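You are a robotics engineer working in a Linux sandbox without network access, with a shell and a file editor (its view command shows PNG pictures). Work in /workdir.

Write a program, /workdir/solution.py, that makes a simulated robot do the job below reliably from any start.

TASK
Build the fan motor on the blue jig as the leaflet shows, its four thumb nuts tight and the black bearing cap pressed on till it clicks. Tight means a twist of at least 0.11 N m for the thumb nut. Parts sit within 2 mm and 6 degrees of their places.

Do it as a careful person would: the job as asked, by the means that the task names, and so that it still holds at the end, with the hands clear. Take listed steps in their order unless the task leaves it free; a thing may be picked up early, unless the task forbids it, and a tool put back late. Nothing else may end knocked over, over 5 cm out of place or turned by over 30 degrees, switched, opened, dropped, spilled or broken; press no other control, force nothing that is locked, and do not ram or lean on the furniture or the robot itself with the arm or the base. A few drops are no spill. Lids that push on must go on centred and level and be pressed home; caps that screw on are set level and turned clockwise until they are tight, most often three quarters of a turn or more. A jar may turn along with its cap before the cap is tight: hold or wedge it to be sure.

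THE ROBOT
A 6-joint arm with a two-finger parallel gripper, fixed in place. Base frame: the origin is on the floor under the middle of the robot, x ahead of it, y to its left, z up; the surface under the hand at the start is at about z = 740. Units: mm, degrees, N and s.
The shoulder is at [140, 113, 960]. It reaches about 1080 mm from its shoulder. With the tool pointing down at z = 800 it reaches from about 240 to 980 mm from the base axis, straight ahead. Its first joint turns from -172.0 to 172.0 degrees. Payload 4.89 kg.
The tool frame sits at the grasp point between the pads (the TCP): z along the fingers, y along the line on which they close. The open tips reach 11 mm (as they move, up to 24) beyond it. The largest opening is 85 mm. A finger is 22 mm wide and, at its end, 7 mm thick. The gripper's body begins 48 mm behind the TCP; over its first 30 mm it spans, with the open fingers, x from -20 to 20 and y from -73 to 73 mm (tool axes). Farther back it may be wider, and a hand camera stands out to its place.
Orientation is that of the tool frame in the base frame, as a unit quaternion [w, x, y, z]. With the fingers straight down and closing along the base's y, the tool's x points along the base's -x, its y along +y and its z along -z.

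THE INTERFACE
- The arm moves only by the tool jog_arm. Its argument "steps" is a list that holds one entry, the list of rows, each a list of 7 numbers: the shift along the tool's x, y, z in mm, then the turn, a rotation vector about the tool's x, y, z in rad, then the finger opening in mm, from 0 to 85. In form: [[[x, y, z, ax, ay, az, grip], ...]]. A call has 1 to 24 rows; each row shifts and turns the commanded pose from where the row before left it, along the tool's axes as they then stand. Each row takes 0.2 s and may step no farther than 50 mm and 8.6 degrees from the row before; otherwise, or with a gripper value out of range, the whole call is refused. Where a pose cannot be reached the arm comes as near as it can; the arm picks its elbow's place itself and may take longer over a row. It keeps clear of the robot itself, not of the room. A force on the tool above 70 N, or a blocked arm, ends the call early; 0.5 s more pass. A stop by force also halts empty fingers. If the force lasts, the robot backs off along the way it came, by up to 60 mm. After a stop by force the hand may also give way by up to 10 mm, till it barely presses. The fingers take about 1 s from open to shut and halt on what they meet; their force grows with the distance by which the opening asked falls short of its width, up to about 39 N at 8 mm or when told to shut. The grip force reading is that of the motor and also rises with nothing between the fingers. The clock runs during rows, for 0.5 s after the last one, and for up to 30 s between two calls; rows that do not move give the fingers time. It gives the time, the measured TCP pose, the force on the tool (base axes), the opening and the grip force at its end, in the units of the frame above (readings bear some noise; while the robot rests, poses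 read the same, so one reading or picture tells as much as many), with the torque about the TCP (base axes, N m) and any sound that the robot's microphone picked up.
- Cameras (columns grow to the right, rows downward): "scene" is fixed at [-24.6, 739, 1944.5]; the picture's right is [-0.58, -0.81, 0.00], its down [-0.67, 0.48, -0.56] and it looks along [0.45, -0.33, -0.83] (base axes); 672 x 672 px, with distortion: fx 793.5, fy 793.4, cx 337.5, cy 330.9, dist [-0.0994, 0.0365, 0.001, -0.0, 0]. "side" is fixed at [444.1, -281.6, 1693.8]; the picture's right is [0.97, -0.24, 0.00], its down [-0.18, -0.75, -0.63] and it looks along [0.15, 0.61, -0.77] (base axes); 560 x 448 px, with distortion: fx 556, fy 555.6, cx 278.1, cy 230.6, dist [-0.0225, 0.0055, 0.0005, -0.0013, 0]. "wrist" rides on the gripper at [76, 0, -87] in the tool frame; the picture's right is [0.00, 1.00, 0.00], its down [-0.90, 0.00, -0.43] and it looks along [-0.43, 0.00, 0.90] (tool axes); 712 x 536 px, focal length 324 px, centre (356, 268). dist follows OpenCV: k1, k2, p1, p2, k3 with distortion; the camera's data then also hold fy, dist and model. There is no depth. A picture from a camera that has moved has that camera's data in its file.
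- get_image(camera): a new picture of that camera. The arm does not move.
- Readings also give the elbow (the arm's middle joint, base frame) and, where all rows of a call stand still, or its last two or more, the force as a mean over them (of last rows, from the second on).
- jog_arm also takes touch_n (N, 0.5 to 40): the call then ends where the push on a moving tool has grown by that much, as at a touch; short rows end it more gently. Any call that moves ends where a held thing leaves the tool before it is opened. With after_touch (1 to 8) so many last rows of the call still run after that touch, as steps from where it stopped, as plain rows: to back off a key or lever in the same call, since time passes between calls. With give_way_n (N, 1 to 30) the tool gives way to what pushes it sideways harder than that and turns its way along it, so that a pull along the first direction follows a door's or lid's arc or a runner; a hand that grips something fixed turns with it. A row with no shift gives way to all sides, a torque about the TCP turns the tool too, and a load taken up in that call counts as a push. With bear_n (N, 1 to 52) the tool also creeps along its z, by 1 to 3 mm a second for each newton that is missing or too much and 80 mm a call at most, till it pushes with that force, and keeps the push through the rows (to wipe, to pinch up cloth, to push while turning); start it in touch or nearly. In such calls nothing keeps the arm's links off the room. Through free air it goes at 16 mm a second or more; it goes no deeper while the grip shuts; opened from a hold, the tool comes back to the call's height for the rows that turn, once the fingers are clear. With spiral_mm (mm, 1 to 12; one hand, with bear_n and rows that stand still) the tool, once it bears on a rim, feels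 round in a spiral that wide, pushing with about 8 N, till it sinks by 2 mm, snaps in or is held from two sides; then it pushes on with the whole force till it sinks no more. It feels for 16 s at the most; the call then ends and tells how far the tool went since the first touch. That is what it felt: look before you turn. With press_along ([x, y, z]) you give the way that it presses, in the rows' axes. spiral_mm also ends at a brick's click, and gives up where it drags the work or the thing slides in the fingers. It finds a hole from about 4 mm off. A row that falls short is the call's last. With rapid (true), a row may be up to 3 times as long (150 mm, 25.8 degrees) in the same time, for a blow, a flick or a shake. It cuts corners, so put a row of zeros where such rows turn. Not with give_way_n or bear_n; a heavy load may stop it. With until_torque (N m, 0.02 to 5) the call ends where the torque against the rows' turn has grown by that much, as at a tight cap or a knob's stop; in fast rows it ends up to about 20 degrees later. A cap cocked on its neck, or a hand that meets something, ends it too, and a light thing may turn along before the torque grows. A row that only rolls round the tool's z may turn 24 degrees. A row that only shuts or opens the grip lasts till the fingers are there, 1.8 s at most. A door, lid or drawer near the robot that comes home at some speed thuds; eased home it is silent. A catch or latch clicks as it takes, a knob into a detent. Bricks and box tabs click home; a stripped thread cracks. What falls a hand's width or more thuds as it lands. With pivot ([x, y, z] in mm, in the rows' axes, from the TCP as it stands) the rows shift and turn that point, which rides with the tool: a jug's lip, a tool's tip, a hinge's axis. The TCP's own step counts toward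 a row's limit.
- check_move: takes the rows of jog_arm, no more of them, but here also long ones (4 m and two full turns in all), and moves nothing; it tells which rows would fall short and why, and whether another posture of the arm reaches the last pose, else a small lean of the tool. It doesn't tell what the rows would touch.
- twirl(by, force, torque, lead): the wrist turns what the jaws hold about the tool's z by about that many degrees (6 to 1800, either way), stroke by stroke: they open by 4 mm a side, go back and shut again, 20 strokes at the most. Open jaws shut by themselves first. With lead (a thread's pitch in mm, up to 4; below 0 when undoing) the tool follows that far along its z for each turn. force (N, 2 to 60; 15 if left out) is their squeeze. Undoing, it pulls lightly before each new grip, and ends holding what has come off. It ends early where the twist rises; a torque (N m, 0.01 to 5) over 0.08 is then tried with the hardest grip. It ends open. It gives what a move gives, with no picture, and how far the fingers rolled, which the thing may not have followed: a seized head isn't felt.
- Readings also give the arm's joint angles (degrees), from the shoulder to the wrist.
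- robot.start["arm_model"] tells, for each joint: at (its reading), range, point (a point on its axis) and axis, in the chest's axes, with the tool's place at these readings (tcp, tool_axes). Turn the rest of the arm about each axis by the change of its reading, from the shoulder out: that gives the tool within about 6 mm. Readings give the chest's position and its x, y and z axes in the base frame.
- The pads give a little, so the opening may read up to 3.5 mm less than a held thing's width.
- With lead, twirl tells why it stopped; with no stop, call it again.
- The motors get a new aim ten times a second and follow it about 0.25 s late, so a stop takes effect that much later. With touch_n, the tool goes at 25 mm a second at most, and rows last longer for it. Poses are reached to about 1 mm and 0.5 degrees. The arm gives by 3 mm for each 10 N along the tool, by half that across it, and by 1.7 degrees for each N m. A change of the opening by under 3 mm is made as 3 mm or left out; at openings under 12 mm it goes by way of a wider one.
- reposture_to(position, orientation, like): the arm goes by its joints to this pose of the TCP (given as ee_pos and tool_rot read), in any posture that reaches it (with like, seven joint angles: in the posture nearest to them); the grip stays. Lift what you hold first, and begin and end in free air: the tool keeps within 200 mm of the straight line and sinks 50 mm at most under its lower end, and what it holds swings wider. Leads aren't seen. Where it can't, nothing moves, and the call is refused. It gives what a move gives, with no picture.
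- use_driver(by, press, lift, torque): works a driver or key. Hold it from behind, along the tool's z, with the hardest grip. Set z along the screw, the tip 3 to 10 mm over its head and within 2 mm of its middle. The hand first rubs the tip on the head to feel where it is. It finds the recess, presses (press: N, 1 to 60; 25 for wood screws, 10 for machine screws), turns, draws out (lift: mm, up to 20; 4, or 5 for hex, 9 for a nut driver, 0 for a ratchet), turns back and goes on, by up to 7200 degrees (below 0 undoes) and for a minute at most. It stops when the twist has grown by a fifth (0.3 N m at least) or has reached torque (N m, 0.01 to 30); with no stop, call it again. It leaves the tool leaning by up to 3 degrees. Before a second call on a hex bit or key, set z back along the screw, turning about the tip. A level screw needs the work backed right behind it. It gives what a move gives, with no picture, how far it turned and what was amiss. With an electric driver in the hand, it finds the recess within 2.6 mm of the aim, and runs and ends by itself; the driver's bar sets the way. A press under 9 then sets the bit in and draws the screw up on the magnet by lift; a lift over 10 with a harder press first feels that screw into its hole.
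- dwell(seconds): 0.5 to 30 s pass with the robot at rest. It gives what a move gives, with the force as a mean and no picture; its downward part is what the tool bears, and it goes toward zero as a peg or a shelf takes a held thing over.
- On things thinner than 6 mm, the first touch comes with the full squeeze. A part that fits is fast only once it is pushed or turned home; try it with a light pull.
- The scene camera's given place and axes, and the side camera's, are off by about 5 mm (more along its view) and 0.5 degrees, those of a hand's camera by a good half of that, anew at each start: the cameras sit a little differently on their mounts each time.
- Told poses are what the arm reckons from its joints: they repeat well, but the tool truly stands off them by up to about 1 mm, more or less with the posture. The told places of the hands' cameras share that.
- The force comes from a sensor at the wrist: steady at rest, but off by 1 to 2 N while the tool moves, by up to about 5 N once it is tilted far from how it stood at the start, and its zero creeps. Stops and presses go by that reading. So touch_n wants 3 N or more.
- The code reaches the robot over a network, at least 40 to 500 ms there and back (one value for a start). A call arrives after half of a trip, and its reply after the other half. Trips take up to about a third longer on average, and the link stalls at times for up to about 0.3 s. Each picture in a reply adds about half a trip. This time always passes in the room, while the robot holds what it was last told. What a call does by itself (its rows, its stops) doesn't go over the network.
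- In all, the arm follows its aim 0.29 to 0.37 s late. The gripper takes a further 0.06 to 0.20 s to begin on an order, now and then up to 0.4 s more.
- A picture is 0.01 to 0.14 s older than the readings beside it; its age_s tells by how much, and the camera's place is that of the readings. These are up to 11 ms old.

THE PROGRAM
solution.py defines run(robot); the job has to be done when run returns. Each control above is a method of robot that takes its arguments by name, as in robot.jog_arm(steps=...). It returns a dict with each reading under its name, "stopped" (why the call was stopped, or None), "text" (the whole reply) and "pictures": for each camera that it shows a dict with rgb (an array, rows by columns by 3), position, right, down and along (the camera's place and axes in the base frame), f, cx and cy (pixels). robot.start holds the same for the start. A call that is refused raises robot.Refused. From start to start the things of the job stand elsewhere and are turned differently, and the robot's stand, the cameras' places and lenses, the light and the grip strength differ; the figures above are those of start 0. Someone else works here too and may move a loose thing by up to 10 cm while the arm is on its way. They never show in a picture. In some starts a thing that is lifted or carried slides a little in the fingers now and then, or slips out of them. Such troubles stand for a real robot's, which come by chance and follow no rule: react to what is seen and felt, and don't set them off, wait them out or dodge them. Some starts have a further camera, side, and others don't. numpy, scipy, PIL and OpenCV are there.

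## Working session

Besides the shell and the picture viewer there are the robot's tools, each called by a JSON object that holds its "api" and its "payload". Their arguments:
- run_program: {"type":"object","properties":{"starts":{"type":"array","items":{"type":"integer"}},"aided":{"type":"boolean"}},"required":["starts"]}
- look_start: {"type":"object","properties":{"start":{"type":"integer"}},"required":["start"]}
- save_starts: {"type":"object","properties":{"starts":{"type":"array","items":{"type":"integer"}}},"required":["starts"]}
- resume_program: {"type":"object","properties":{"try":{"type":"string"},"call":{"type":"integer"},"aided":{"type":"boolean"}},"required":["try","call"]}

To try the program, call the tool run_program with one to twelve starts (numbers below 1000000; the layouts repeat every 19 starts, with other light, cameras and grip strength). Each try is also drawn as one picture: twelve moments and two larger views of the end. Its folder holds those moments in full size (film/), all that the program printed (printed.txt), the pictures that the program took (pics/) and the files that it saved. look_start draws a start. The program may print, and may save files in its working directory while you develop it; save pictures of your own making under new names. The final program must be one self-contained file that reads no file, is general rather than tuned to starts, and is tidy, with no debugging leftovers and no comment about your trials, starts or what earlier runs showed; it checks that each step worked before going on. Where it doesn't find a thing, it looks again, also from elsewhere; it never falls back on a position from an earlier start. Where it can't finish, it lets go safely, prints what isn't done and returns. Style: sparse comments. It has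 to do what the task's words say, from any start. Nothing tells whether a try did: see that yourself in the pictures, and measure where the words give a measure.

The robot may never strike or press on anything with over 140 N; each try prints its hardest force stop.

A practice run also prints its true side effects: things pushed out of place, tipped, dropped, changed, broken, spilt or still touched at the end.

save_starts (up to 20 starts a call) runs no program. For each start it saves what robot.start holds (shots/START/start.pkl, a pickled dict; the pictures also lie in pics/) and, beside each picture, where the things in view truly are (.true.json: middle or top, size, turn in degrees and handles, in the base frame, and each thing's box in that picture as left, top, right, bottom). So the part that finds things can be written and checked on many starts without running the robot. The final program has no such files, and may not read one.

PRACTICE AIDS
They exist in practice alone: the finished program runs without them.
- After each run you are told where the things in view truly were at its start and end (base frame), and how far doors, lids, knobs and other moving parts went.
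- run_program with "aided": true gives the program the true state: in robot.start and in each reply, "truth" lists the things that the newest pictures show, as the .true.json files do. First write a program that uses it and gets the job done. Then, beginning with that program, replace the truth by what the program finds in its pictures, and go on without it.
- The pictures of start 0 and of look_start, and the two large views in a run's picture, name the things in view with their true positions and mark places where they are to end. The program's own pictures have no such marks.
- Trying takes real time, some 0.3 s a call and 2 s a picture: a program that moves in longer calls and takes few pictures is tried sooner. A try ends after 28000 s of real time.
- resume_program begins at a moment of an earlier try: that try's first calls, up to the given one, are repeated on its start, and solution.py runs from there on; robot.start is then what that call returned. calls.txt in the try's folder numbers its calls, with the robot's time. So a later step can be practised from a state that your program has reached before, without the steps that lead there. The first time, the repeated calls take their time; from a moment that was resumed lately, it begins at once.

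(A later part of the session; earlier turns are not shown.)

```bash
cd /workdir; ls; ls dev runs; for s in 5 10 11 12; do echo "== $s"; cat runs/019_start$s/log.txt; done
```

```text
cam.py
dev
lib.py
m.png
m004.npy
m2.png
mk.sh
pics
runs
shots
solution.py
start0
t1.py
t2.py
t3.py
t4.py
t5.py
t6.py
t7.py
t8.py
t9.py
vis.py
dev:
cl.py
core.py
harness.py
job.py
parts.py
tools.py
x1.py
x2.py
x3.py
x4.py

runs:
002_start0
003_start0
004_start0
005_start0
006_start0
007_start0
008_start0
009_start0
010_start1
011_start1
012_start1
013_start1
014_start1
015_start1
016_start1
017_start2
017_start3
017_start4
017_start5
017_start6
017_start7
017_start8
017_start9
018_start1
019_start10
019_start11
019_start12
019_start5
== 5
<2><4><6><8><10><12>jig [820.9  314.37 757.9    0.1 ] mount [ 2.43  1.82 -3.97] [ 0.18 -0.05 -0.22] share 0.89 shift [ 0.8  -0.07 -0.1 ]
--- step 0 call 12 t 21.6
<14>  stock [('nut', 724, 69), ('slee', 856, 132), ('nut', 724, 131), ('bush', 790, 131), ('nut', 724, 7), ('bush', 790, 70), ('nut', 790, 8), ('roto', 856, 70), ('cap', 856, 8)]
  go stop  [ -0.82 -56.07  -0.6 ]
  go stop  [ -1.72 -53.67  -1.  ]
  go stop  [ -2.22 -51.67  -1.  ]
  go stop  [ -3.02 -48.77  -1.2 ]
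  go stop  [ -4.02 -45.87  -1.4 ]
Traceback (most recent call last):
  File "solution.py", line 972, in run
    job.install(STEPS[job.done]); job.done += 1
    ~~~~~~~~~~~^^^^^^^^^^^^^^^^^
  File "solution.py", line 902, in install
    pose = self.locate(part)
  File "solution.py", line 707, in locate
    self.take_stock(self.look_at(place, self.travel + 35, 55))
                    ~~~~~~~~~~~~^^^^^^^^^^^^^^^^^^^^^^^^^^^^^
  File "solution.py", line 628, in look_at
    self.go(at(place[:2] + turn(yaw)[:2, 0] * (MOUNT[0] - slant), z), yaw)
    ~~~~~~~^^^^^^^^^^^^^^^^^^^^^^^^^^^^^^^^^^^^^^^^^^^^^^^^^^^^^^^^^^^^^^^
  File "solution.py", line 624, in go
    raise Trouble('the arm could not get to where it had to go')
<run_path>.Trouble: the arm could not get to where it had to go

<20><21><22><23>== 10
<2><4><6><8><10><12>jig [670.09 315.49 757.99   0.04] mount [ 1.09  0.44 -0.33] [-0.22  0.21 -0.11] share 0.86 shift [ 0.13  0.49 -0.  ]
--- step 0 call 12 t 19.1
<14>  stock [('shie', 688, 621), ('stat', 698, 526), ('shie', 591, 514), ('ring', 605, 588), ('ring', 557, 631)]
<16>rear end shield above [591.36 514.44 744.29   5.97] 0.97 [true [591.0, 514.0] foot -14.0 yaw -84.0 tilt 0]
<19>  down 5.97 72 [ 0.54 -0.04  0.    0.22] 0.61 
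<21>  gripped 58.0 26.2 [-0.56  0.31 26.5 ] 0.55
<23>  in hand 0.0 0.46 58.0 25.7 [true [742.0, 315.0] foot 118.0 yaw -90.0 tilt 0]
  motor [ 0.31  0.42  0.   -0.28] 0.62
  lowered [ 0.28 -0.2   0.51] [-0.7 -0.8  0.9] stopped in row 1: the force on the tool changed by
<29>  seated [-0.02 -0.93  0.    0.28] 0.8 [ 43.89   0.1  156.37] [true [670.0, 315.0] foot 0.0 yaw -90.0 tilt 0]
--- step 1 call 29 t 45.9
<31>felt oil ring above [605.44 588.15 744.29   0.  ] 0.99 [true [606.0, 588.0] foot -14.0 yaw -84.0 tilt 0]
<34>  down 0.0 36 [0.04 0.3  0.   0.  ] 0.94 
<36>  gripped 19.6 3.0 [-0.21 -0.46 30.15] 0.55
<38>  in hand -0.25 0.51 19.6 2.8 [true [743.0, 315.0] foot 115.0 yaw -83.0 tilt 0]
  motor [-0.39 -0.41  0.    0.11] 0.97
  lowered [0.13 0.16 0.26] [0.3 0.6 1.5] stopped in row 1: the force on the tool changed by
<44>  seated [-0.35  0.52  0.    0.  ] 0.97 [ 45.94   0.23 249.04] [true [669.0, 315.0] foot 3.0 yaw -80.0 tilt 0]
--- step 2 call 44 t 65.2
<46>  stock [('shie', 689, 621), ('stat', 698, 526), ('ring', 557, 631)]
<48>  stock [('nut', 574, 70), ('slee', 706, 132), ('nut', 574, 8), ('bush', 640, 132), ('roto', 706, 70), ('nut', 574, 132), ('bush', 640, 70), ('nut', 640, 8), ('cap', 706, 8)]
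<50>bronze bush above [640.13 132.12 744.29   0.  ] 0.84 [true [640.0, 132.0] foot -14.0 yaw -90.0 tilt 0]
<53>  down 0.0 32 [-0.03  0.03  0.    0.  ] 0.77 
<55>  gripped 18.0 25.3 [ 0.57 -0.06 36.54] 0.62
<57>  in hand -0.5 0.79 18.0 26.1 [true [742.0, 314.0] foot 108.0 yaw -90.0 tilt 0]
  motor [0.05 0.25 0.   0.19] 0.97
  lowered [-0.29 -0.41  0.57] [0.  0.5 1.4] stopped in row 1: the force on the tool changed by
<64>  seated [-3.37 -0.78  0.    0.  ] 0.76 [ 21.96   0.72 146.99] [true [669.0, 314.0] foot 3.0 yaw -90.0 tilt 0]
Traceback (most recent call last):
  File "solution.py", line 972, in run
    job.install(STEPS[job.done]); job.done += 1
    ~~~~~~~~~~~^^^^^^^^^^^^^^^^^
  File "solution.py", line 914, in install
    raise Trouble('DEV STOP')
<run_path>.Trouble: DEV STOP

<65><66><67><68>== 11
<2><4><6><8><10><12>jig [670.33 215.24 756.71  -0.01] mount [ 1.   -1.86  2.04] [-0.11  0.41  0.18] share 0.84 shift [ 0.47  0.53 -0.03]
--- step 0 call 12 t 18.7
<14>  stock [('nut', 573, -30), ('slee', 706, 32), ('bush', 640, 32), ('nut', 574, 32), ('nut', 639, -92), ('nut', 573, -92), ('roto', 706, -30), ('bush', 639, -30), ('cap', 705, -92)]
<16>  stock [('shie', 676, 528), ('stat', 676, 432), ('shie', 568, 432), ('ring', 590, 505), ('ring', 546, 553)]
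<18>rear end shield above [568.01 432.5  743.04  -0.13] 0.99 [true [568.0, 433.0] foot -12.7 yaw -90.0 tilt 0]
<21>  down -0.13 72 [ 0.14  0.52  0.   -0.4 ] 0.62 
<23>  gripped 58.1 29.6 [-0.33 -0.05 27.01] 0.48
<25>  in hand 0.25 0.4 58.1 28.0 [true [742.0, 214.0] foot 119.3 yaw -90.0 tilt 0]
  motor [-0.14  0.11  0.   -0.01] 0.9
  lowered [ 1.11 -0.08  4.25] [ 1.3 -0.9 -1.3] stopped in row 1: the force on the tool changed by
  spiral [1.21 0.02 0.05] [-0.8  0.4  0.3] stopped in row 3: it sank and bears again, or is held from t
<32>  seated [1.45 0.34 0.   0.08] 0.82 [114.84   0.03 129.01] [true [670.0, 215.0] foot 1.3 yaw -90.0 tilt 0]
--- step 1 call 32 t 53.2
<34>felt oil ring above [589.87 504.64 743.04   0.  ] 0.99 [true [590.0, 505.0] foot -12.7 yaw -90.0 tilt 0]
<37>  down 0.0 36 [-0.41  0.2   0.    0.  ] 0.96 
<39>  gripped 20.0 2.7 [-0.17  0.71 30.34] 0.57
<41>  in hand -0.25 0.49 20.0 2.4 [true [742.0, 215.0] foot 116.3 yaw -90.0 tilt 1]
  motor [0.25 0.5  0.   0.06] 0.97
  lowered [-0.24  0.19  0.03] [ 0.6 -0.1  0.4] stopped in row 1: the force on the tool changed by
<48>  seated [-0.07 -0.95  0.    0.  ] 0.87 [ 50.99   0.18 225.65] [true [670.0, 214.0] foot 4.3 yaw -90.0 tilt 0]
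--- step 2 call 48 t 73.6
<50>bronze bush above [639.54  31.87 743.04   0.  ] 0.78 [true [640.0, 32.0] foot -12.7 yaw -90.0 tilt 0]
<53>  down 0.0 32 [0.23 0.28 0.   0.  ] 0.78 
<55>  gripped 18.0 29.1 [-0.69  0.12 36.23] 0.67
<57>  in hand -0.25 0.81 18.0 29.0 [true [743.0, 216.0] foot 110.3 yaw -90.0 tilt 1]
  motor [ 0.07 -0.29  0.    0.08] 0.97
  lowered [-0.24  0.3   0.14] [ 0.5 -0.4  0. ] stopped in row 1: the force on the tool changed by
<63>  seated [-3.39  0.13  0.    0.  ] 0.66 [ 22.2    0.7  112.89] [true [669.0, 215.0] foot 4.3 yaw -90.0 tilt 0]
Traceback (most recent call last):
  File "solution.py", line 972, in run
    job.install(STEPS[job.done]); job.done += 1
    ~~~~~~~~~~~^^^^^^^^^^^^^^^^^
  File "solution.py", line 914, in install
    raise Trouble('DEV STOP')
<run_path>.Trouble: DEV STOP

<64><65><66><67>== 12
<2><4><6><8><10><12>jig [669.97 265.6  757.21   0.05] mount [-4.6   1.3   4.67] [0.05 0.07 0.02] share 0.9 shift [ 0.69  0.24 -0.1 ]
--- step 0 call 12 t 23.5
<14>  stock [('nut', 574, 20), ('nut', 573, 82), ('slee', 706, 83), ('nut', 574, -42), ('bush', 639, 83), ('nut', 640, -41), ('roto', 706, 21), ('bush', 640, 21), ('cap', 706, -41)]
<16>  stock [('shie', 679, 574), ('shie', 568, 481), ('stat', 676, 478), ('ring', 592, 552), ('ring', 550, 601)]
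<18>rear end shield above [568.24 481.01 743.61  -1.64] 0.96 [true [569.0, 481.0] foot -13.3 yaw -92.0 tilt 0]
<21>  down -1.64 72 [ 0.46  0.38  0.   -0.41] 0.62 
<23>  gripped 58.0 37.5 [-0.95  0.21 27.12] 0.56
<25>  in hand 0.0 0.43 58.0 37.5 [true [742.0, 264.0] foot 117.7 yaw -90.0 tilt 0]
  motor [0.   0.18 0.   0.02] 0.95
  lowered [0.56 0.26 4.77] [ 0.4  0.9 -1.9] stopped in row 1: the force on the tool changed by
  spiral [1.26 0.66 0.37] [-1.4 -0.7  0.3] stopped in row 3: it sank and bears again, or is held from t
<32>  seated [ 0.87  0.02  0.   -0.06] 0.79 [ 39.92   0.13 127.52] [true [670.0, 265.0] foot 0.7 yaw -90.0 tilt 0]
--- step 1 call 32 t 67.1
<34>felt oil ring above [592.32 552.48 743.61   0.  ] 0.99 [true [593.0, 552.0] foot -13.3 yaw -92.0 tilt 0]
<37>  down 0.0 36 [-0.09  0.23  0.    0.  ] 0.92 
<39>  gripped 19.2 3.1 [-0.17  0.82 30.45] 0.51
<41>  in hand -0.75 0.47 19.2 3.8 [true [742.0, 265.0] foot 115.7 yaw -92.0 tilt 1]
  motor [0.33 0.48 0.   0.04] 0.95
  lowered [-0.14 -0.32 -0.16] [0.1 0.2 1.3] stopped in row 1: the force on the tool changed by
<47>  seated [-0.48 -1.43  0.    0.  ] 0.92 [ 42.65   0.27 189.58] [true [670.0, 264.0] foot 3.7 yaw -92.0 tilt 0]
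--- step 2 call 47 t 91.4
<49>bronze bush above [639.38  82.4  743.61   0.  ] 0.93 [true [640.0, 82.0] foot -13.3 yaw -90.0 tilt 0]
<52>  down 0.0 32 [0.51 0.21 0.   0.  ] 0.76 
<54>  gripped 18.0 38.4 [-0.71 -0.07 36.38] 0.59
<56>  in hand -0.5 0.8 18.0 38.6 [true [742.0, 265.0] foot 109.7 yaw -90.0 tilt 0]
  motor [ 0.31 -0.24  0.    0.05] 0.94
  lowered [-0.08 -0.39  0.3 ] [ 0.3 -0.1  1.3] stopped in row 1: the force on the tool changed by
<62>  seated [-3.58 -0.79  0.    0.  ] 0.64 [ 22.05   0.75 108.68] [true [670.0, 264.0] foot 3.7 yaw -90.0 tilt 0]
Traceback (most recent call last):
  File "solution.py", line 972, in run
    job.install(STEPS[job.done]); job.done += 1
    ~~~~~~~~~~~^^^^^^^^^^^^^^^^^
  File "solution.py", line 914, in install
    raise Trouble('DEV STOP')
<run_path>.Trouble: DEV STOP

<63><64><65><66>
```

```bash
cd /workdir; cat dev/core.py
```

```text
"""Builds the fan motor on the blue jig, following the leaflet's twelve steps."""
import re
from collections import namedtuple

import cv2
import numpy as np
from scipy.optimize import least_squares
from scipy.spatial.transform import Rotation

# The hand camera's nominal place and axes in the tool frame.
MOUNT = np.array([76.25, 0.0, -86.5])
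MOUNT_AXES = np.array([[0, 1, 0], [-0.90274, 0, -0.43019], [-0.43019, 0, 0.90274]])
UP = np.array([0.0, 0.0, 1.0])
WRIST_LEVER = 242.0
SHOULDER = np.array([140.0, 113.0])
NOMINAL_TABLE = 740.0

JIG_HALF = (54.8, 74.7)
JIG_HEIGHT = 17.7
TRAY_FLOOR = 4.0
STUD = 23.0
STUD_TOP = 65.0
SHAFT_TOP = 111.0
NUT_START = 61.2
FELT_GRIP = 19.0
STROKE = 95.0
TIGHT = 0.19


class Trouble(Exception):
    """The job can't go on."""


class Lost(Exception):
    """The part has left the fingers."""


# ---------------------------------------------------------------- geometry

def turn(degrees):
    c, s = np.cos(np.radians(degrees)), np.sin(np.radians(degrees))
    return np.array([[c, -s, 0], [s, c, 0], [0, 0, 1]])


def pointing_down(yaw):
    return turn(yaw) @ np.diag([-1.0, 1.0, -1.0])


def yaw_of(axes):
    return float(np.degrees(np.arctan2(-axes[0, 1], axes[1, 1])))


def wrap(angle, period):
    return (angle + period / 2) % period - period / 2


def at(xy, z):
    return np.array([xy[0], xy[1], z], float)


def within_reach(place):
    return place[0] > 300 and np.linalg.norm(place[:2] - SHOULDER) < 900


def tip_reach(opening):
    return float(np.interp(opening, [0, 15, 25, 40, 60, 72, 85], [24, 24.4, 24, 22.6, 18.9, 15.7, 11]))


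# A curve is an array of rows (point, tangent).

def circle(radius, z, centre=(0, 0), count=48):
    a = np.arange(count) * 2 * np.pi / count
    return np.column_stack([centre[0] + radius * np.cos(a), centre[1] + radius * np.sin(a), np.full(count, z),
                            -np.sin(a), np.cos(a), np.zeros(count)])


def line(a, b, count):
    along = np.subtract(b, a) / np.linalg.norm(np.subtract(b, a))
    return np.hstack([np.linspace(a, b, count), np.tile(along, (count, 1))])


def rectangle(a, b, z, corner, count=20):
    return np.vstack([line((a, corner - b, z), (a, b - corner, z), count),
                      line((a - corner, b, z), (corner - a, b, z), count),
                      line((-a, b - corner, z), (-a, corner - b, z), count),
                      line((corner - a, -b, z), (a - corner, -b, z), count)])


def holes(pitch_radius, radius, z, number, first):
    return np.vstack([circle(radius, z, turn(first + 360 * i / number)[:2, 0] * pitch_radius, 10)
                      for i in range(number)])


def moved(curve, axes, origin):
    return np.hstack([curve[:, :3] @ axes.T + origin, curve[:, 3:] @ axes.T])


def placed(curve, pose):
    return moved(curve, turn(pose[3]), pose[:3])


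# ---------------------------------------------------------------- pictures

def grain_of(image):
    """Each pixel's edge direction as a doubled angle, with a length near 1 on a clear edge."""
    dx, dy = (cv2.Sobel(image, cv2.CV_32F, *order, scale=0.125) for order in ((1, 0), (0, 1)))
    grain = np.dstack([(dx * dx - dy * dy).sum(2), 2 * (dx * dy).sum(2)])
    return grain / ((dx * dx + dy * dy).sum(2, keepdims=True) + 60)


class View:
    """A picture of the hand camera, with the tool's pose and the camera's corrected pose."""

    def __init__(self, picture, opening, mount, shift):
        self.image = cv2.GaussianBlur(picture['rgb'].astype(np.float32), (0, 0), 0.6)
        self.grain = grain_of(self.image)
        self.focal = picture['f']
        self.centre = np.array([picture['cx'], picture['cy']]) - 0.5
        self.opening = opening
        u, _, vt = np.linalg.svd(np.array([picture['right'], picture['down'], picture['along']], float))
        self.tool_axes = (u @ vt).T @ MOUNT_AXES
        self.tool = np.array(picture['position'], float) - self.tool_axes @ MOUNT - shift
        self.remount(mount)

    def remount(self, mount):
        self.eye = self.tool + self.tool_axes @ (MOUNT + mount[:3])
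        self.axes = MOUNT_AXES @ Rotation.from_rotvec(mount[3:]).as_matrix().T @ self.tool_axes.T

    def project(self, points):
        q = (points - self.eye) @ self.axes.T
        return q[..., :2] / np.maximum(q[..., 2:], 1.0) * self.focal + self.centre

    def sample(self, pixels, image=None):
        pixels = pixels.astype(np.float32)
        return cv2.remap(self.image if image is None else image, pixels[..., 0], pixels[..., 1], cv2.INTER_CUBIC)

    def in_frame(self, points):
        pixels = self.project(points)
        return ((pixels > 4) & (pixels < np.array(self.image.shape[1::-1]) - 5)).all(-1)

    def shows(self, points):
        """Which points lie in the picture and aren't behind the fingers."""
        inside = self.in_frame(points)
        eye = (self.eye - self.tool) @ self.tool_axes
        ray = (points - self.tool) @ self.tool_axes - eye
        gap, tip = self.opening / 2, tip_reach(self.opening)
        for x, depth in ((11, tip - 2), (0, tip + 1), (-11, tip - 8)):
            share = (x - eye[0]) / np.minimum(ray[..., 0], -1e-6)
            y, z = np.abs(eye[1] + share * ray[..., 1]), eye[2] + share * ray[..., 2]
            finger = (y > gap - 0.5) & (y < gap + 13) & (z < depth)
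            links = ((y > gap - 0.5) & (z < tip - 36)) | (z < -42)
            inside &= ~((finger | links) & (share < 1))
        return inside

    def plan(self, centre, half, step):
        """The level plane through centre as seen from above: colours, and the places they belong to."""
        grid = np.arange(-half, half + step / 2, step)
        places = np.stack(np.broadcast_arrays(centre[0] + grid[:, None], centre[1] + grid, centre[2]), -1)
        return np.clip(self.sample(self.project(places)), 0, 255), places

    def edges(self, curve, reach, masked=True):
        """The strongest edge across each point of a curve: pixels, normals, weights."""
        pixels = self.project(curve[:, :3])
        along = self.project(curve[:, :3] + 0.1 * curve[:, 3:]) - pixels
        along /= np.linalg.norm(along, axis=1, keepdims=True) + 1e-9
        normal = np.column_stack([-along[:, 1], along[:, 0]])
        offsets = np.arange(-reach - 1, reach + 1.01, 0.25)
        across = pixels[:, None] + offsets[:, None] * normal[:, None]
        profile = sum(self.sample(across + k * along[:, None]) for k in (-1, 0, 1)) / 3
        slope = np.linalg.norm(profile[:, 4:] - profile[:, :-4], axis=2)
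        best = np.clip(slope.argmax(1), 2, slope.shape[1] - 3)
        a, b, c = (slope[np.arange(len(curve)), best + k] for k in (-2, 0, 2))
        offset = offsets[best + 2] + np.clip(0.25 * (a - c) / np.minimum(a - 2 * b + c, -1e-6), -0.5, 0.5)
        weight = ((b > a) & (b > c) & (b > 3)) * np.minimum(b / 12, 1)
        if masked:
            weight = weight * self.shows(curve[:, :3])
        return pixels + offset[:, None] * normal, normal, weight

    def match(self, curve, shifts):
        """For each shift of a curve, how well the picture's edges run along it: 0 by chance, 1 at best."""
        points = curve[:, :3] + np.reshape(shifts, (-1, 1, 3))
        pixels = self.project(points)
        along = (self.project(points + 0.1 * curve[:, 3:]) - pixels) @ [1, 1j]
        across = -(along / (np.abs(along) + 1e-9)) ** 2
        grain = self.sample(pixels, self.grain)
        seen = self.shows(points)
        agreement = (grain[..., 0] * across.real + grain[..., 1] * across.imag) * seen
        return agreement.sum(1) / np.maximum(seen.sum(1), len(curve) / 2)

    def misfit(self, curve, edges):
        pixels, normal, _ = edges
        return ((self.project(curve[:, :3]) - pixels) * normal).sum(1)


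def fit(views, curve_of, guess, reaches=(5, 3, 2, 1.5)):
    """Fits curve_of(parameters) to the views' edges. Gives the parameters and the share of the curve found."""
    values = np.array(guess, float)
    for reach in reaches:
        found = [view.edges(curve_of(values), reach) for view in views]
        start = values.copy()

        def residuals(trial):
            curve = curve_of(trial)
            return np.concatenate([e[2] * v.misfit(curve, e) for v, e in zip(views, found)] + [0.05 * (trial - start)])

        values = least_squares(residuals, values, loss='cauchy', f_scale=max(0.4, reach / 4), max_nfev=20).x
    curve = curve_of(values)
    good = sum(((np.abs(v.misfit(curve, e)) < 0.9) & (e[2] > 0)).sum() for v, e in zip(views, found))
    seen = sum(v.shows(curve[:, :3]).sum() for v in views)
    return values, good / max(seen, len(curve) * len(views) / 3)


def fit_pose(views, curve, pose, free, reaches=(5, 3, 2, 1.5)):
    """Fits the entries free of a level pose (x, y, z, yaw)."""
    def pose_of(values):
        full = np.array(pose, float)
        full[free] = values
        return full

    values, share = fit(views, lambda v: placed(curve, pose_of(v)), np.array(pose, float)[free], reaches)
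    return pose_of(values), share


def patches(mask, places, step):
    """For each patch of a plan's mask: its area, and the corners of the rectangle round it."""
    mask = cv2.morphologyEx(mask.astype(np.uint8), cv2.MORPH_OPEN, np.ones((3, 3), np.uint8))
    return [(cv2.contourArea(c) * step ** 2, cv2.boxPoints(cv2.minAreaRect(c))[:, ::-1] * step + places[0, 0, :2])
            for c in cv2.findContours(mask, cv2.RETR_EXTERNAL, cv2.CHAIN_APPROX_NONE)[0]]


def blue_plates(colours, places, step):
    """The poses of the blue patches in a plan that have the size of the jig's top, the likeliest first."""
    blueness = (colours[..., 2] - colours[..., :2].max(-1)) / (colours.sum(-1) + 30)
    plates = []
    for doubt, limit in enumerate((0.08, 0.05, 0.02, 0.0)):
        for area, box in patches(blueness > limit, places, step):
            short, long = sorted((box[1] - box[0], box[2] - box[1]), key=np.linalg.norm)
            error = abs(np.linalg.norm(short) - 2 * JIG_HALF[0]) + abs(np.linalg.norm(long) - 2 * JIG_HALF[1])
            yaw = wrap(np.degrees(np.arctan2(short[1], short[0])), 180)
            if error < 45 and area > 10000:
                plates.append((error + 3 * doubt, np.array([*box.mean(0), places[0, 0, 2], yaw])))
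    return [pose for _, pose in sorted(plates, key=lambda plate: plate[0])]


def green_trays(colours, places, step):
    greenness = (colours[..., 1] - colours[..., [0, 2]].max(-1)) / (colours.sum(-1) + 30)
    return [box for area, box in patches(greenness > 0.025, places, step) if 8000 < area < 80000]


def fixed_plan(picture, z):
    """What a fixed camera shows of the level plane at z in front of the robot, as from above."""
    grid = np.arange(-900, 900, 3.0)
    places = np.stack(np.broadcast_arrays(grid[grid > -450, None] + 600, grid + 150, z), -1)
    axes = np.array([picture['right'], picture['down'], picture['along']], float)
    q = (places - picture['position']) @ axes.T
    q = q[..., :2] / np.maximum(q[..., 2:], 1.0)
    r2 = np.minimum((q ** 2).sum(-1, keepdims=True), 1.0)
    k1, k2 = picture.get('dist', (0, 0))[:2]
    pixels = (q * (1 + k1 * r2 + k2 * r2 ** 2) * picture['f'] + [picture['cx'], picture['cy']]).astype(np.float32)
    return cv2.remap(picture['rgb'].astype(np.float32), pixels[..., 0], pixels[..., 1], cv2.INTER_LINEAR), places, 3.0


JIG_OUTLINE = rectangle(*JIG_HALF, -0.8, 5, 30)


def pad_outline(opening):
    """The light flanks of the two finger pads, in the tool frame."""
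    gap, back = opening / 2, tip_reach(opening) - 37.4
    return np.vstack([line((11, side * (gap + y), back + 2), (11, side * (gap + y), back + 22), 14)
                      for side in (-1, 1) for y in (1.3, 6.6)]
                     + [line((11, side * (gap + 2.6), back), (11, side * (gap + 5.3), back), 6) for side in (-1, 1)])


def calibrate(views, guesses):
    """Finds how the camera sits on its mount, and the jig's pose, from views of the jig and of the open fingers."""
    found = [view.edges(placed(JIG_OUTLINE, fit_pose([view], JIG_OUTLINE, guess, [0, 1, 2, 3], (8, 5, 3))[0]), 3)
             for view, guess in zip(views, guesses)]
    values = np.concatenate([np.zeros(6), np.mean(guesses, 0)])
    pads = pad_outline(views[0].opening)
    pads_in = [moved(pads, view.tool_axes, view.tool) for view in views]
    found_pads = []

    def residuals(trial):
        curve = placed(JIG_OUTLINE, trial[6:])
        out = [trial[:6] * [0.02, 0.02, 0.02 if found_pads else 5, 10, 10, 10]]
        for view in views:
            view.remount(trial[:6])
        out += [e[2] * v.misfit(curve, e) for v, e in zip(views, found)]
        out += [0.5 * e[2] * v.misfit(c, e) for v, c, e in zip(views, pads_in, found_pads)]
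        return np.concatenate(out)

    def solve(start):
        result = least_squares(residuals, start, loss='cauchy', f_scale=0.5, x_scale='jac').x
        residuals(result)
        return result

    def lowered(depth):
        return values + depth * (np.eye(10)[2] - np.eye(10)[8])

    def pad_score(depth):
        residuals(lowered(depth))
        edges = [v.edges(c, 2, False) for v, c in zip(views, pads_in)]
        return sum((e[2] * np.exp(-v.misfit(c, e) ** 2)).sum() for v, c, e in zip(views, pads_in, edges))

    values = solve(values)
    # The camera's height on the hand shows only in the fingers.
    values = lowered(max(np.arange(-15, 15.1, 0.5), key=pad_score))
    residuals(values)
    for reach in (3, 2):
        found = [view.edges(placed(JIG_OUTLINE, values[6:]), reach) for view in views]
        found_pads = [view.edges(curve, reach, False) for view, curve in zip(views, pads_in)]
        values = solve(values)
    share = fit_pose(views, JIG_OUTLINE, values[6:], [0, 1], (1.5,))[1]
    return values[:6], values[6:], share


# ---------------------------------------------------------------- the arm

class Hand:
    """Moves the arm. The joints go in steps of about 1 mm at the tool, so the commanded pose is kept track of."""

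    def __init__(self, robot):
        self.robot = robot
        self.reading = robot.start
        self.grip = 85.0
        self.mount = np.zeros(6)
        self.shift = np.zeros(3)
        self.heard = ''
        self.resync()

    @property
    def position(self):
        return np.array(self.reading['ee_pos'], float)

    @property
    def axes(self):
        w, x, y, z = self.reading['tool_rot']
        return Rotation.from_quat([x, y, z, w]).as_matrix()

    @property
    def yaw(self):
        return yaw_of(self.aim_axes)

    @property
    def opening(self):
        return self.reading['gripper_width']

    @property
    def force(self):
        return np.array(self.reading['force'], float)

    def resync(self):
        self.aim, self.aim_axes = self.position, self.axes

    def jog(self, rows, **options):
        """Runs rows of shift, turn and, if given, opening. Gives the reason of a stop, or ''."""
        for first in range(0, len(rows), 24):
            batch = np.array([[*row, self.grip][:7] for row in rows[first:first + 24]], float)
            self.reading = self.robot.jog_arm(steps=[batch.tolist()], **options)
            self.grip = batch[-1, 6]
            self.heard += ' '.join(re.findall('heard: (.*)', self.reading['text']))
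            stop = self.reading['stopped'] or ''
            start = self.aim
            for row in batch:
                self.aim = self.aim + self.aim_axes @ row[:3]
                self.aim_axes = self.aim_axes @ Rotation.from_rotvec(row[3:6]).as_matrix()
            if stop:
                way = self.aim - start
                self.aim = start + way * ((self.position - start) @ way) / max(way @ way, 1.0)
            error = self.position - self.aim
            twist = Rotation.from_matrix(self.aim_axes.T @ self.axes).as_rotvec()
            drifted = np.linalg.norm(error) > (12 if self.force[2] > 3 else 5) or np.linalg.norm(twist) > 0.03
            if drifted or 'the measured one' in stop or 'out of reach' in self.reading['text'] or 'bear_n' in options:
                self.resync()
            elif not options and np.linalg.norm(self.force[:2]) < 2.5 and self.force[2] < 2:
                trust = min(0.4, np.abs(batch[:, :3]).sum() / 400)
                self.aim = self.aim + trust * error
                self.aim_axes = self.aim_axes @ Rotation.from_rotvec(0.5 * trust * twist).as_matrix()
            if stop:
                return stop
        return ''

    def rows_to(self, *targets, yaw=None, stride=45.0):
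        """Rows through the targets in straight lines, upright; the turn to yaw is made on the widest leg."""
        axes, heading = self.aim_axes, self.yaw
        legs = np.diff([self.aim, *targets], axis=0)
        widest = np.argmax(np.linalg.norm(legs[:, :2], axis=1))
        rows = []
        for i, leg in enumerate(legs):
            swing = yaw - heading if yaw is not None and i == widest else 0.0
            count = int(max(1, np.ceil(np.linalg.norm(leg) / stride), np.ceil(abs(swing) / 8)))
            for _ in range(count):
                heading += swing / count
                twist = Rotation.from_matrix(axes.T @ pointing_down(heading)).as_rotvec()
                twist *= min(1, 0.148 / (np.linalg.norm(twist) + 1e-9))
                rows.append([*(axes.T @ leg / count), *twist])
                axes = axes @ Rotation.from_rotvec(twist).as_matrix()
        return rows

    def move(self, *targets, yaw=None, stride=45.0, **options):
        return self.jog(self.rows_to(*targets, yaw=yaw, stride=stride), **options)

    def trim(self, target):
        """Takes out what the first joint's steps leave sideways, by a slight swing at the wrist."""
        arm = turn(self.reading['joint angles'][0])
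        miss = (target - self.position) @ arm[:, 1]
        if 0.5 < abs(miss) < 1.5:
            self.jog([[*(self.aim_axes.T @ arm[:, 1] * miss), *(self.aim_axes.T @ arm[:, 0] * miss / WRIST_LEVER)]])

        return self.jog([[0, 0, 0, 0, 0, 0, np.clip(opening, 0, 85)]])

    def look(self):
        picture = self.robot.get_image(camera='wrist')['pictures']['wrist']
        return View(picture, self.opening, self.mount, self.shift)


def rolling(degrees, opening):
    """Rows that turn the tool clockwise as seen from above."""
    count = int(max(1, np.ceil(abs(degrees) / 23.9)))
    return [[0, 0, 0, 0, 0, np.radians(degrees / count), opening]] * count
```

```bash
cd /workdir; cat dev/parts.py
```

```text
# ---------------------------------------------------------------- the parts

# hold: how far above the foot the finger tips go; outline: the edges seen from above; skirt: radius and height of
# the wall's lower edge; face: radius and height of a ring that has the part's colour
Part = namedtuple('Part', 'name width height hold colour face skirt outline')
REAR = Part('rear end shield', 58, 65, 7.5, 'grey', (27.5, 15), None, np.vstack([
    rectangle(29.1, 29.1, 15, 12, 14), circle(26, 15), holes(20, 3.1, 2, 8, 0)]))
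STATOR = Part('wound stator', 58, 36, 11, 'brown', (22.5, 35), None, np.vstack([
    rectangle(29.1, 29.1, 28.5, 7, 18), holes(32.53, 2.2, 28.5, 4, 45)]))
FRONT = Part('front end shield', 58, 21, 6.5, 'grey', (26, 15), None, np.vstack([
    rectangle(29.1, 29.1, 15, 7, 14), holes(32.53, 2.1, 15, 4, 45), holes(20, 3.1, 15, 8, 0)]))
ROTOR = Part('rotor', 7.5, 108, 55, 'grey', (13, 38), None, circle(17.3, 37.6))
FELT = Part('felt oil ring', 22, 12, 6, 'cream', (9.2, 12), (11, 0.3), np.vstack([
    circle(11, 11.7), circle(7.3, 11.3, count=24)]))
BUSH = Part('bronze bush', 18, 18, 12, 'brown', (7, 18), (7, 0.5), circle(9, 17.6))
SLEEVE = Part('spacer sleeve', 15, 10, 2.5, 'red', (6, 10), (7.5, 0.3), np.vstack([
    circle(7.5, 9.7), circle(4, 9.5, count=16)]))
NUT = Part('thumb nut', 18.5, 14, 7, 'yellow', (6, 14), (9.25, 5.3), np.vstack([
    circle(9.25, 13.7), circle(2.2, 13.7, count=12)]))
CAP = Part('bearing cap', 32, 21, 7, 'black', (10, 21), (16.1, 0.3), np.vstack([
    circle(16.1, 20.3), circle(4.4, 20.5, count=24)]))
PARTS = (REAR, STATOR, FRONT, ROTOR, CAP, FELT, NUT, BUSH, SLEEVE)

# ranges of hue (degrees), saturation and brightness
COLOURS = {'grey': ((-180, 180), (0, 0.33), (60, 256)), 'cream': ((-180, 180), (0, 0.45), (60, 256)),
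           'black': ((-180, 180), (0, 0.5), (0, 110)), 'red': ((-25, 13), (0.35, 1), (35, 256)),
           'brown': ((10, 32), (0.4, 1), (35, 256)), 'yellow': ((32, 80), (0.25, 1), (45, 256))}


def is_square(part):
    return part.width == 58


def span(part):
    return 41 if is_square(part) else np.abs(part.outline[:, :2]).max()


def tint(view, part, pose):
    points = placed(circle(*part.face), pose)[:, :3]
    points = points[view.shows(points)]
    if not len(points):
        return 0, 0, 0
    rgb = np.clip(np.median(view.sample(view.project(points[None])), 1, keepdims=True), 0, 255)
    hue, saturation, brightness = cv2.cvtColor(rgb, cv2.COLOR_RGB2HSV)[0, 0]
    return wrap(hue, 360), saturation, brightness


def has_colour(view, part, pose):
    return all(low <= value <= high for value, (low, high) in zip(tint(view, part, pose), COLOURS[part.colour]))


def edges_of(part, pose, view):
    """The part's edges that show in a view, in the part's own frame."""
    if part.skirt is None:
        return part.outline
    eye = (view.eye - pose[:3]) @ turn(pose[3])
    radius, z = part.skirt
    skirt = circle(radius, z, count=72)
    return np.vstack([part.outline, skirt[skirt[:, :2] @ eye[:2] / radius > radius + 0.4 * np.linalg.norm(eye[:2])]])


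def square_grid(half, step):
    steps = np.arange(-half, half + step / 2, step)
    return np.array([(x, y, 0) for x in steps for y in steps])


def spot(view, part, pose, reach):
    """The part's pose within reach of a guess, at the guessed height, and how well it matches."""
    curve = edges_of(part, pose, view)
    shifts = square_grid(reach, 0.5 if reach < 3.5 else 1.0)
    pose = pose + [*shifts[view.match(placed(curve, pose), shifts).argmax()], 0]
    pose = fit_pose([view], curve, pose, [0, 1, 3] if is_square(part) else [0, 1], (2.5, 1.5))[0]
    return pose, view.match(placed(curve, pose), np.zeros(3))[0]


def sound(view, part, pose, low, high):
    """How far above a guessed pose the part lies, between low and high, and how well it matches."""
    rises = np.arange(low, high, 0.25)
    scores = view.match(placed(edges_of(part, pose, view), pose), rises[:, None] * UP)
    return rises[scores.argmax()], scores.max()


def likely_poses(view, part, centre, half):
    """Where in a plan of the view the part's top edges may lie."""
    top = part.outline[:, 2].max()
    colours, places = view.plan(centre + top * UP, half, 1.0)
    grain = grain_of(colours) * view.in_frame(places)[..., None]
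    rim = part.outline[part.outline[:, 2] > top - 1]
    yaws = np.arange(-45, 45, 4.5) if is_square(part) else [0.0]
    scores = []
    for yaw in yaws:
        curve = placed(rim, [0, 0, 0, yaw])
        across = -(curve[:, 4] + 1j * curve[:, 3]) ** 2 / len(curve)
        kernel = np.zeros((81, 81, 2), np.float32)
        np.add.at(kernel, tuple(np.rint(curve[:, :2].T + 40).astype(int)), np.column_stack([across.real, across.imag]))
        scores.append(sum(cv2.filter2D(grain[..., i], -1, kernel[..., i]) for i in (0, 1)))
    best, turned = np.max(scores, 0), np.argmax(scores, 0)
    peaks = np.argwhere((best == cv2.dilate(best, np.ones((15, 15)))) & (best > 0.3))
    peaks = sorted(map(tuple, peaks), key=lambda peak: -best[peak])[:10]
    return [np.array([*places[peak][:2], centre[2], yaws[turned[peak]]]) for peak in peaks]


def loose_parts(view, centre, half, kinds=PARTS):
    """The parts that stand upright at the centre's height, as (part, pose)."""
    matches = []
    for part in kinds:
        for pose in likely_poses(view, part, centre, half):
            if has_colour(view, part, pose):
                pose, score = spot(view, part, pose, 1.5)
                if score > 0.45:
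                    matches.append((score + span(part) / 200, part, pose))
    found = []
    for _, part, pose in sorted(matches, key=lambda match: -match[0]):
        if all(np.linalg.norm(pose[:2] - other[:2]) > 0.7 * (span(part) + span(kind)) for kind, other in found):
            found.append((part, pose))
    return found


def clearance(part, pose, yaw, margin, obstacles):
    """The room between the hand, opened round a part by margin a side, and the tops of the obstacles."""
    x, y, z = ((obstacles - at(pose, pose[2] + part.hold)) @ turn(yaw)).T
    gap = part.width / 2 + margin
    room = np.inf
    for middle, half_x, half_y, bottom in ((0, 11, gap + 7, -3), (0, 11, gap + 13, 8), (0, 15, gap + 35, 36),
                                           (0, 22, 75, 62), (-76, 35, 30, 85)):
        distance = np.maximum(np.abs(x - middle) - half_x, np.abs(y) - half_y)
        room = min(room, distance[z > bottom].min(initial=np.inf))
    return room


def best_grasp(part, pose, obstacles):
    """The yaw and the opening with which the hand has most room."""
    yaws = wrap(pose[3], 90) + np.array([0, -90, 90]) if is_square(part) else np.arange(-90, 91, 7.5)
    grasps = [(min(clearance(part, pose, yaw, margin, obstacles), margin - 1, 6) - abs(yaw) / 200, yaw, margin)
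              for yaw in yaws for margin in (7, 5, 3.5, 2.5) if abs(yaw) <= 100]
    _, yaw, margin = max(grasps)
    return yaw, part.width + 2 * margin


def bulk(part, pose):
    """Points along the top of a part."""
    if part is ROTOR:
        return placed(np.vstack([part.outline, circle(4, part.height)]), pose)[:, :3]
    return placed(np.vstack([part.outline, holes(32.53, 2, part.height, 4, 45)] if part is REAR else [part.outline]),
                  pose)[:, :3]


# seat: the level of the part's foot above the jig; entry: the level at which it first meets something;
# base: the part whose edges tell where the motor stands, and its level; place: its offset from the motor's axis
Step = namedtuple('Step', 'part seat entry base place', defaults=[(0, 0)])
STEPS = (Step(REAR, 0, 7, None), Step(FELT, 3, 10, (REAR, 0)), Step(BUSH, 3, 16, (REAR, 0)),
         Step(STATOR, 13, 58, (REAR, 0)), Step(ROTOR, 3, 34, (STATOR, 13)), Step(SLEEVE, 41, SHAFT_TOP, (STATOR, 13)),
         Step(FRONT, 42, SHAFT_TOP, (STATOR, 13)),
         *(Step(NUT, 57, STUD_TOP, (FRONT, 42), (x * STUD, y * STUD)) for x, y in ((1, -1), (-1, 1), (1, 1), (-1, -1))),
         Step(FELT, 57, SHAFT_TOP, (FRONT, 42)), Step(BUSH, 57, SHAFT_TOP, (FRONT, 42)),
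         Step(CAP, 57, SHAFT_TOP, (FRONT, 42)))
```

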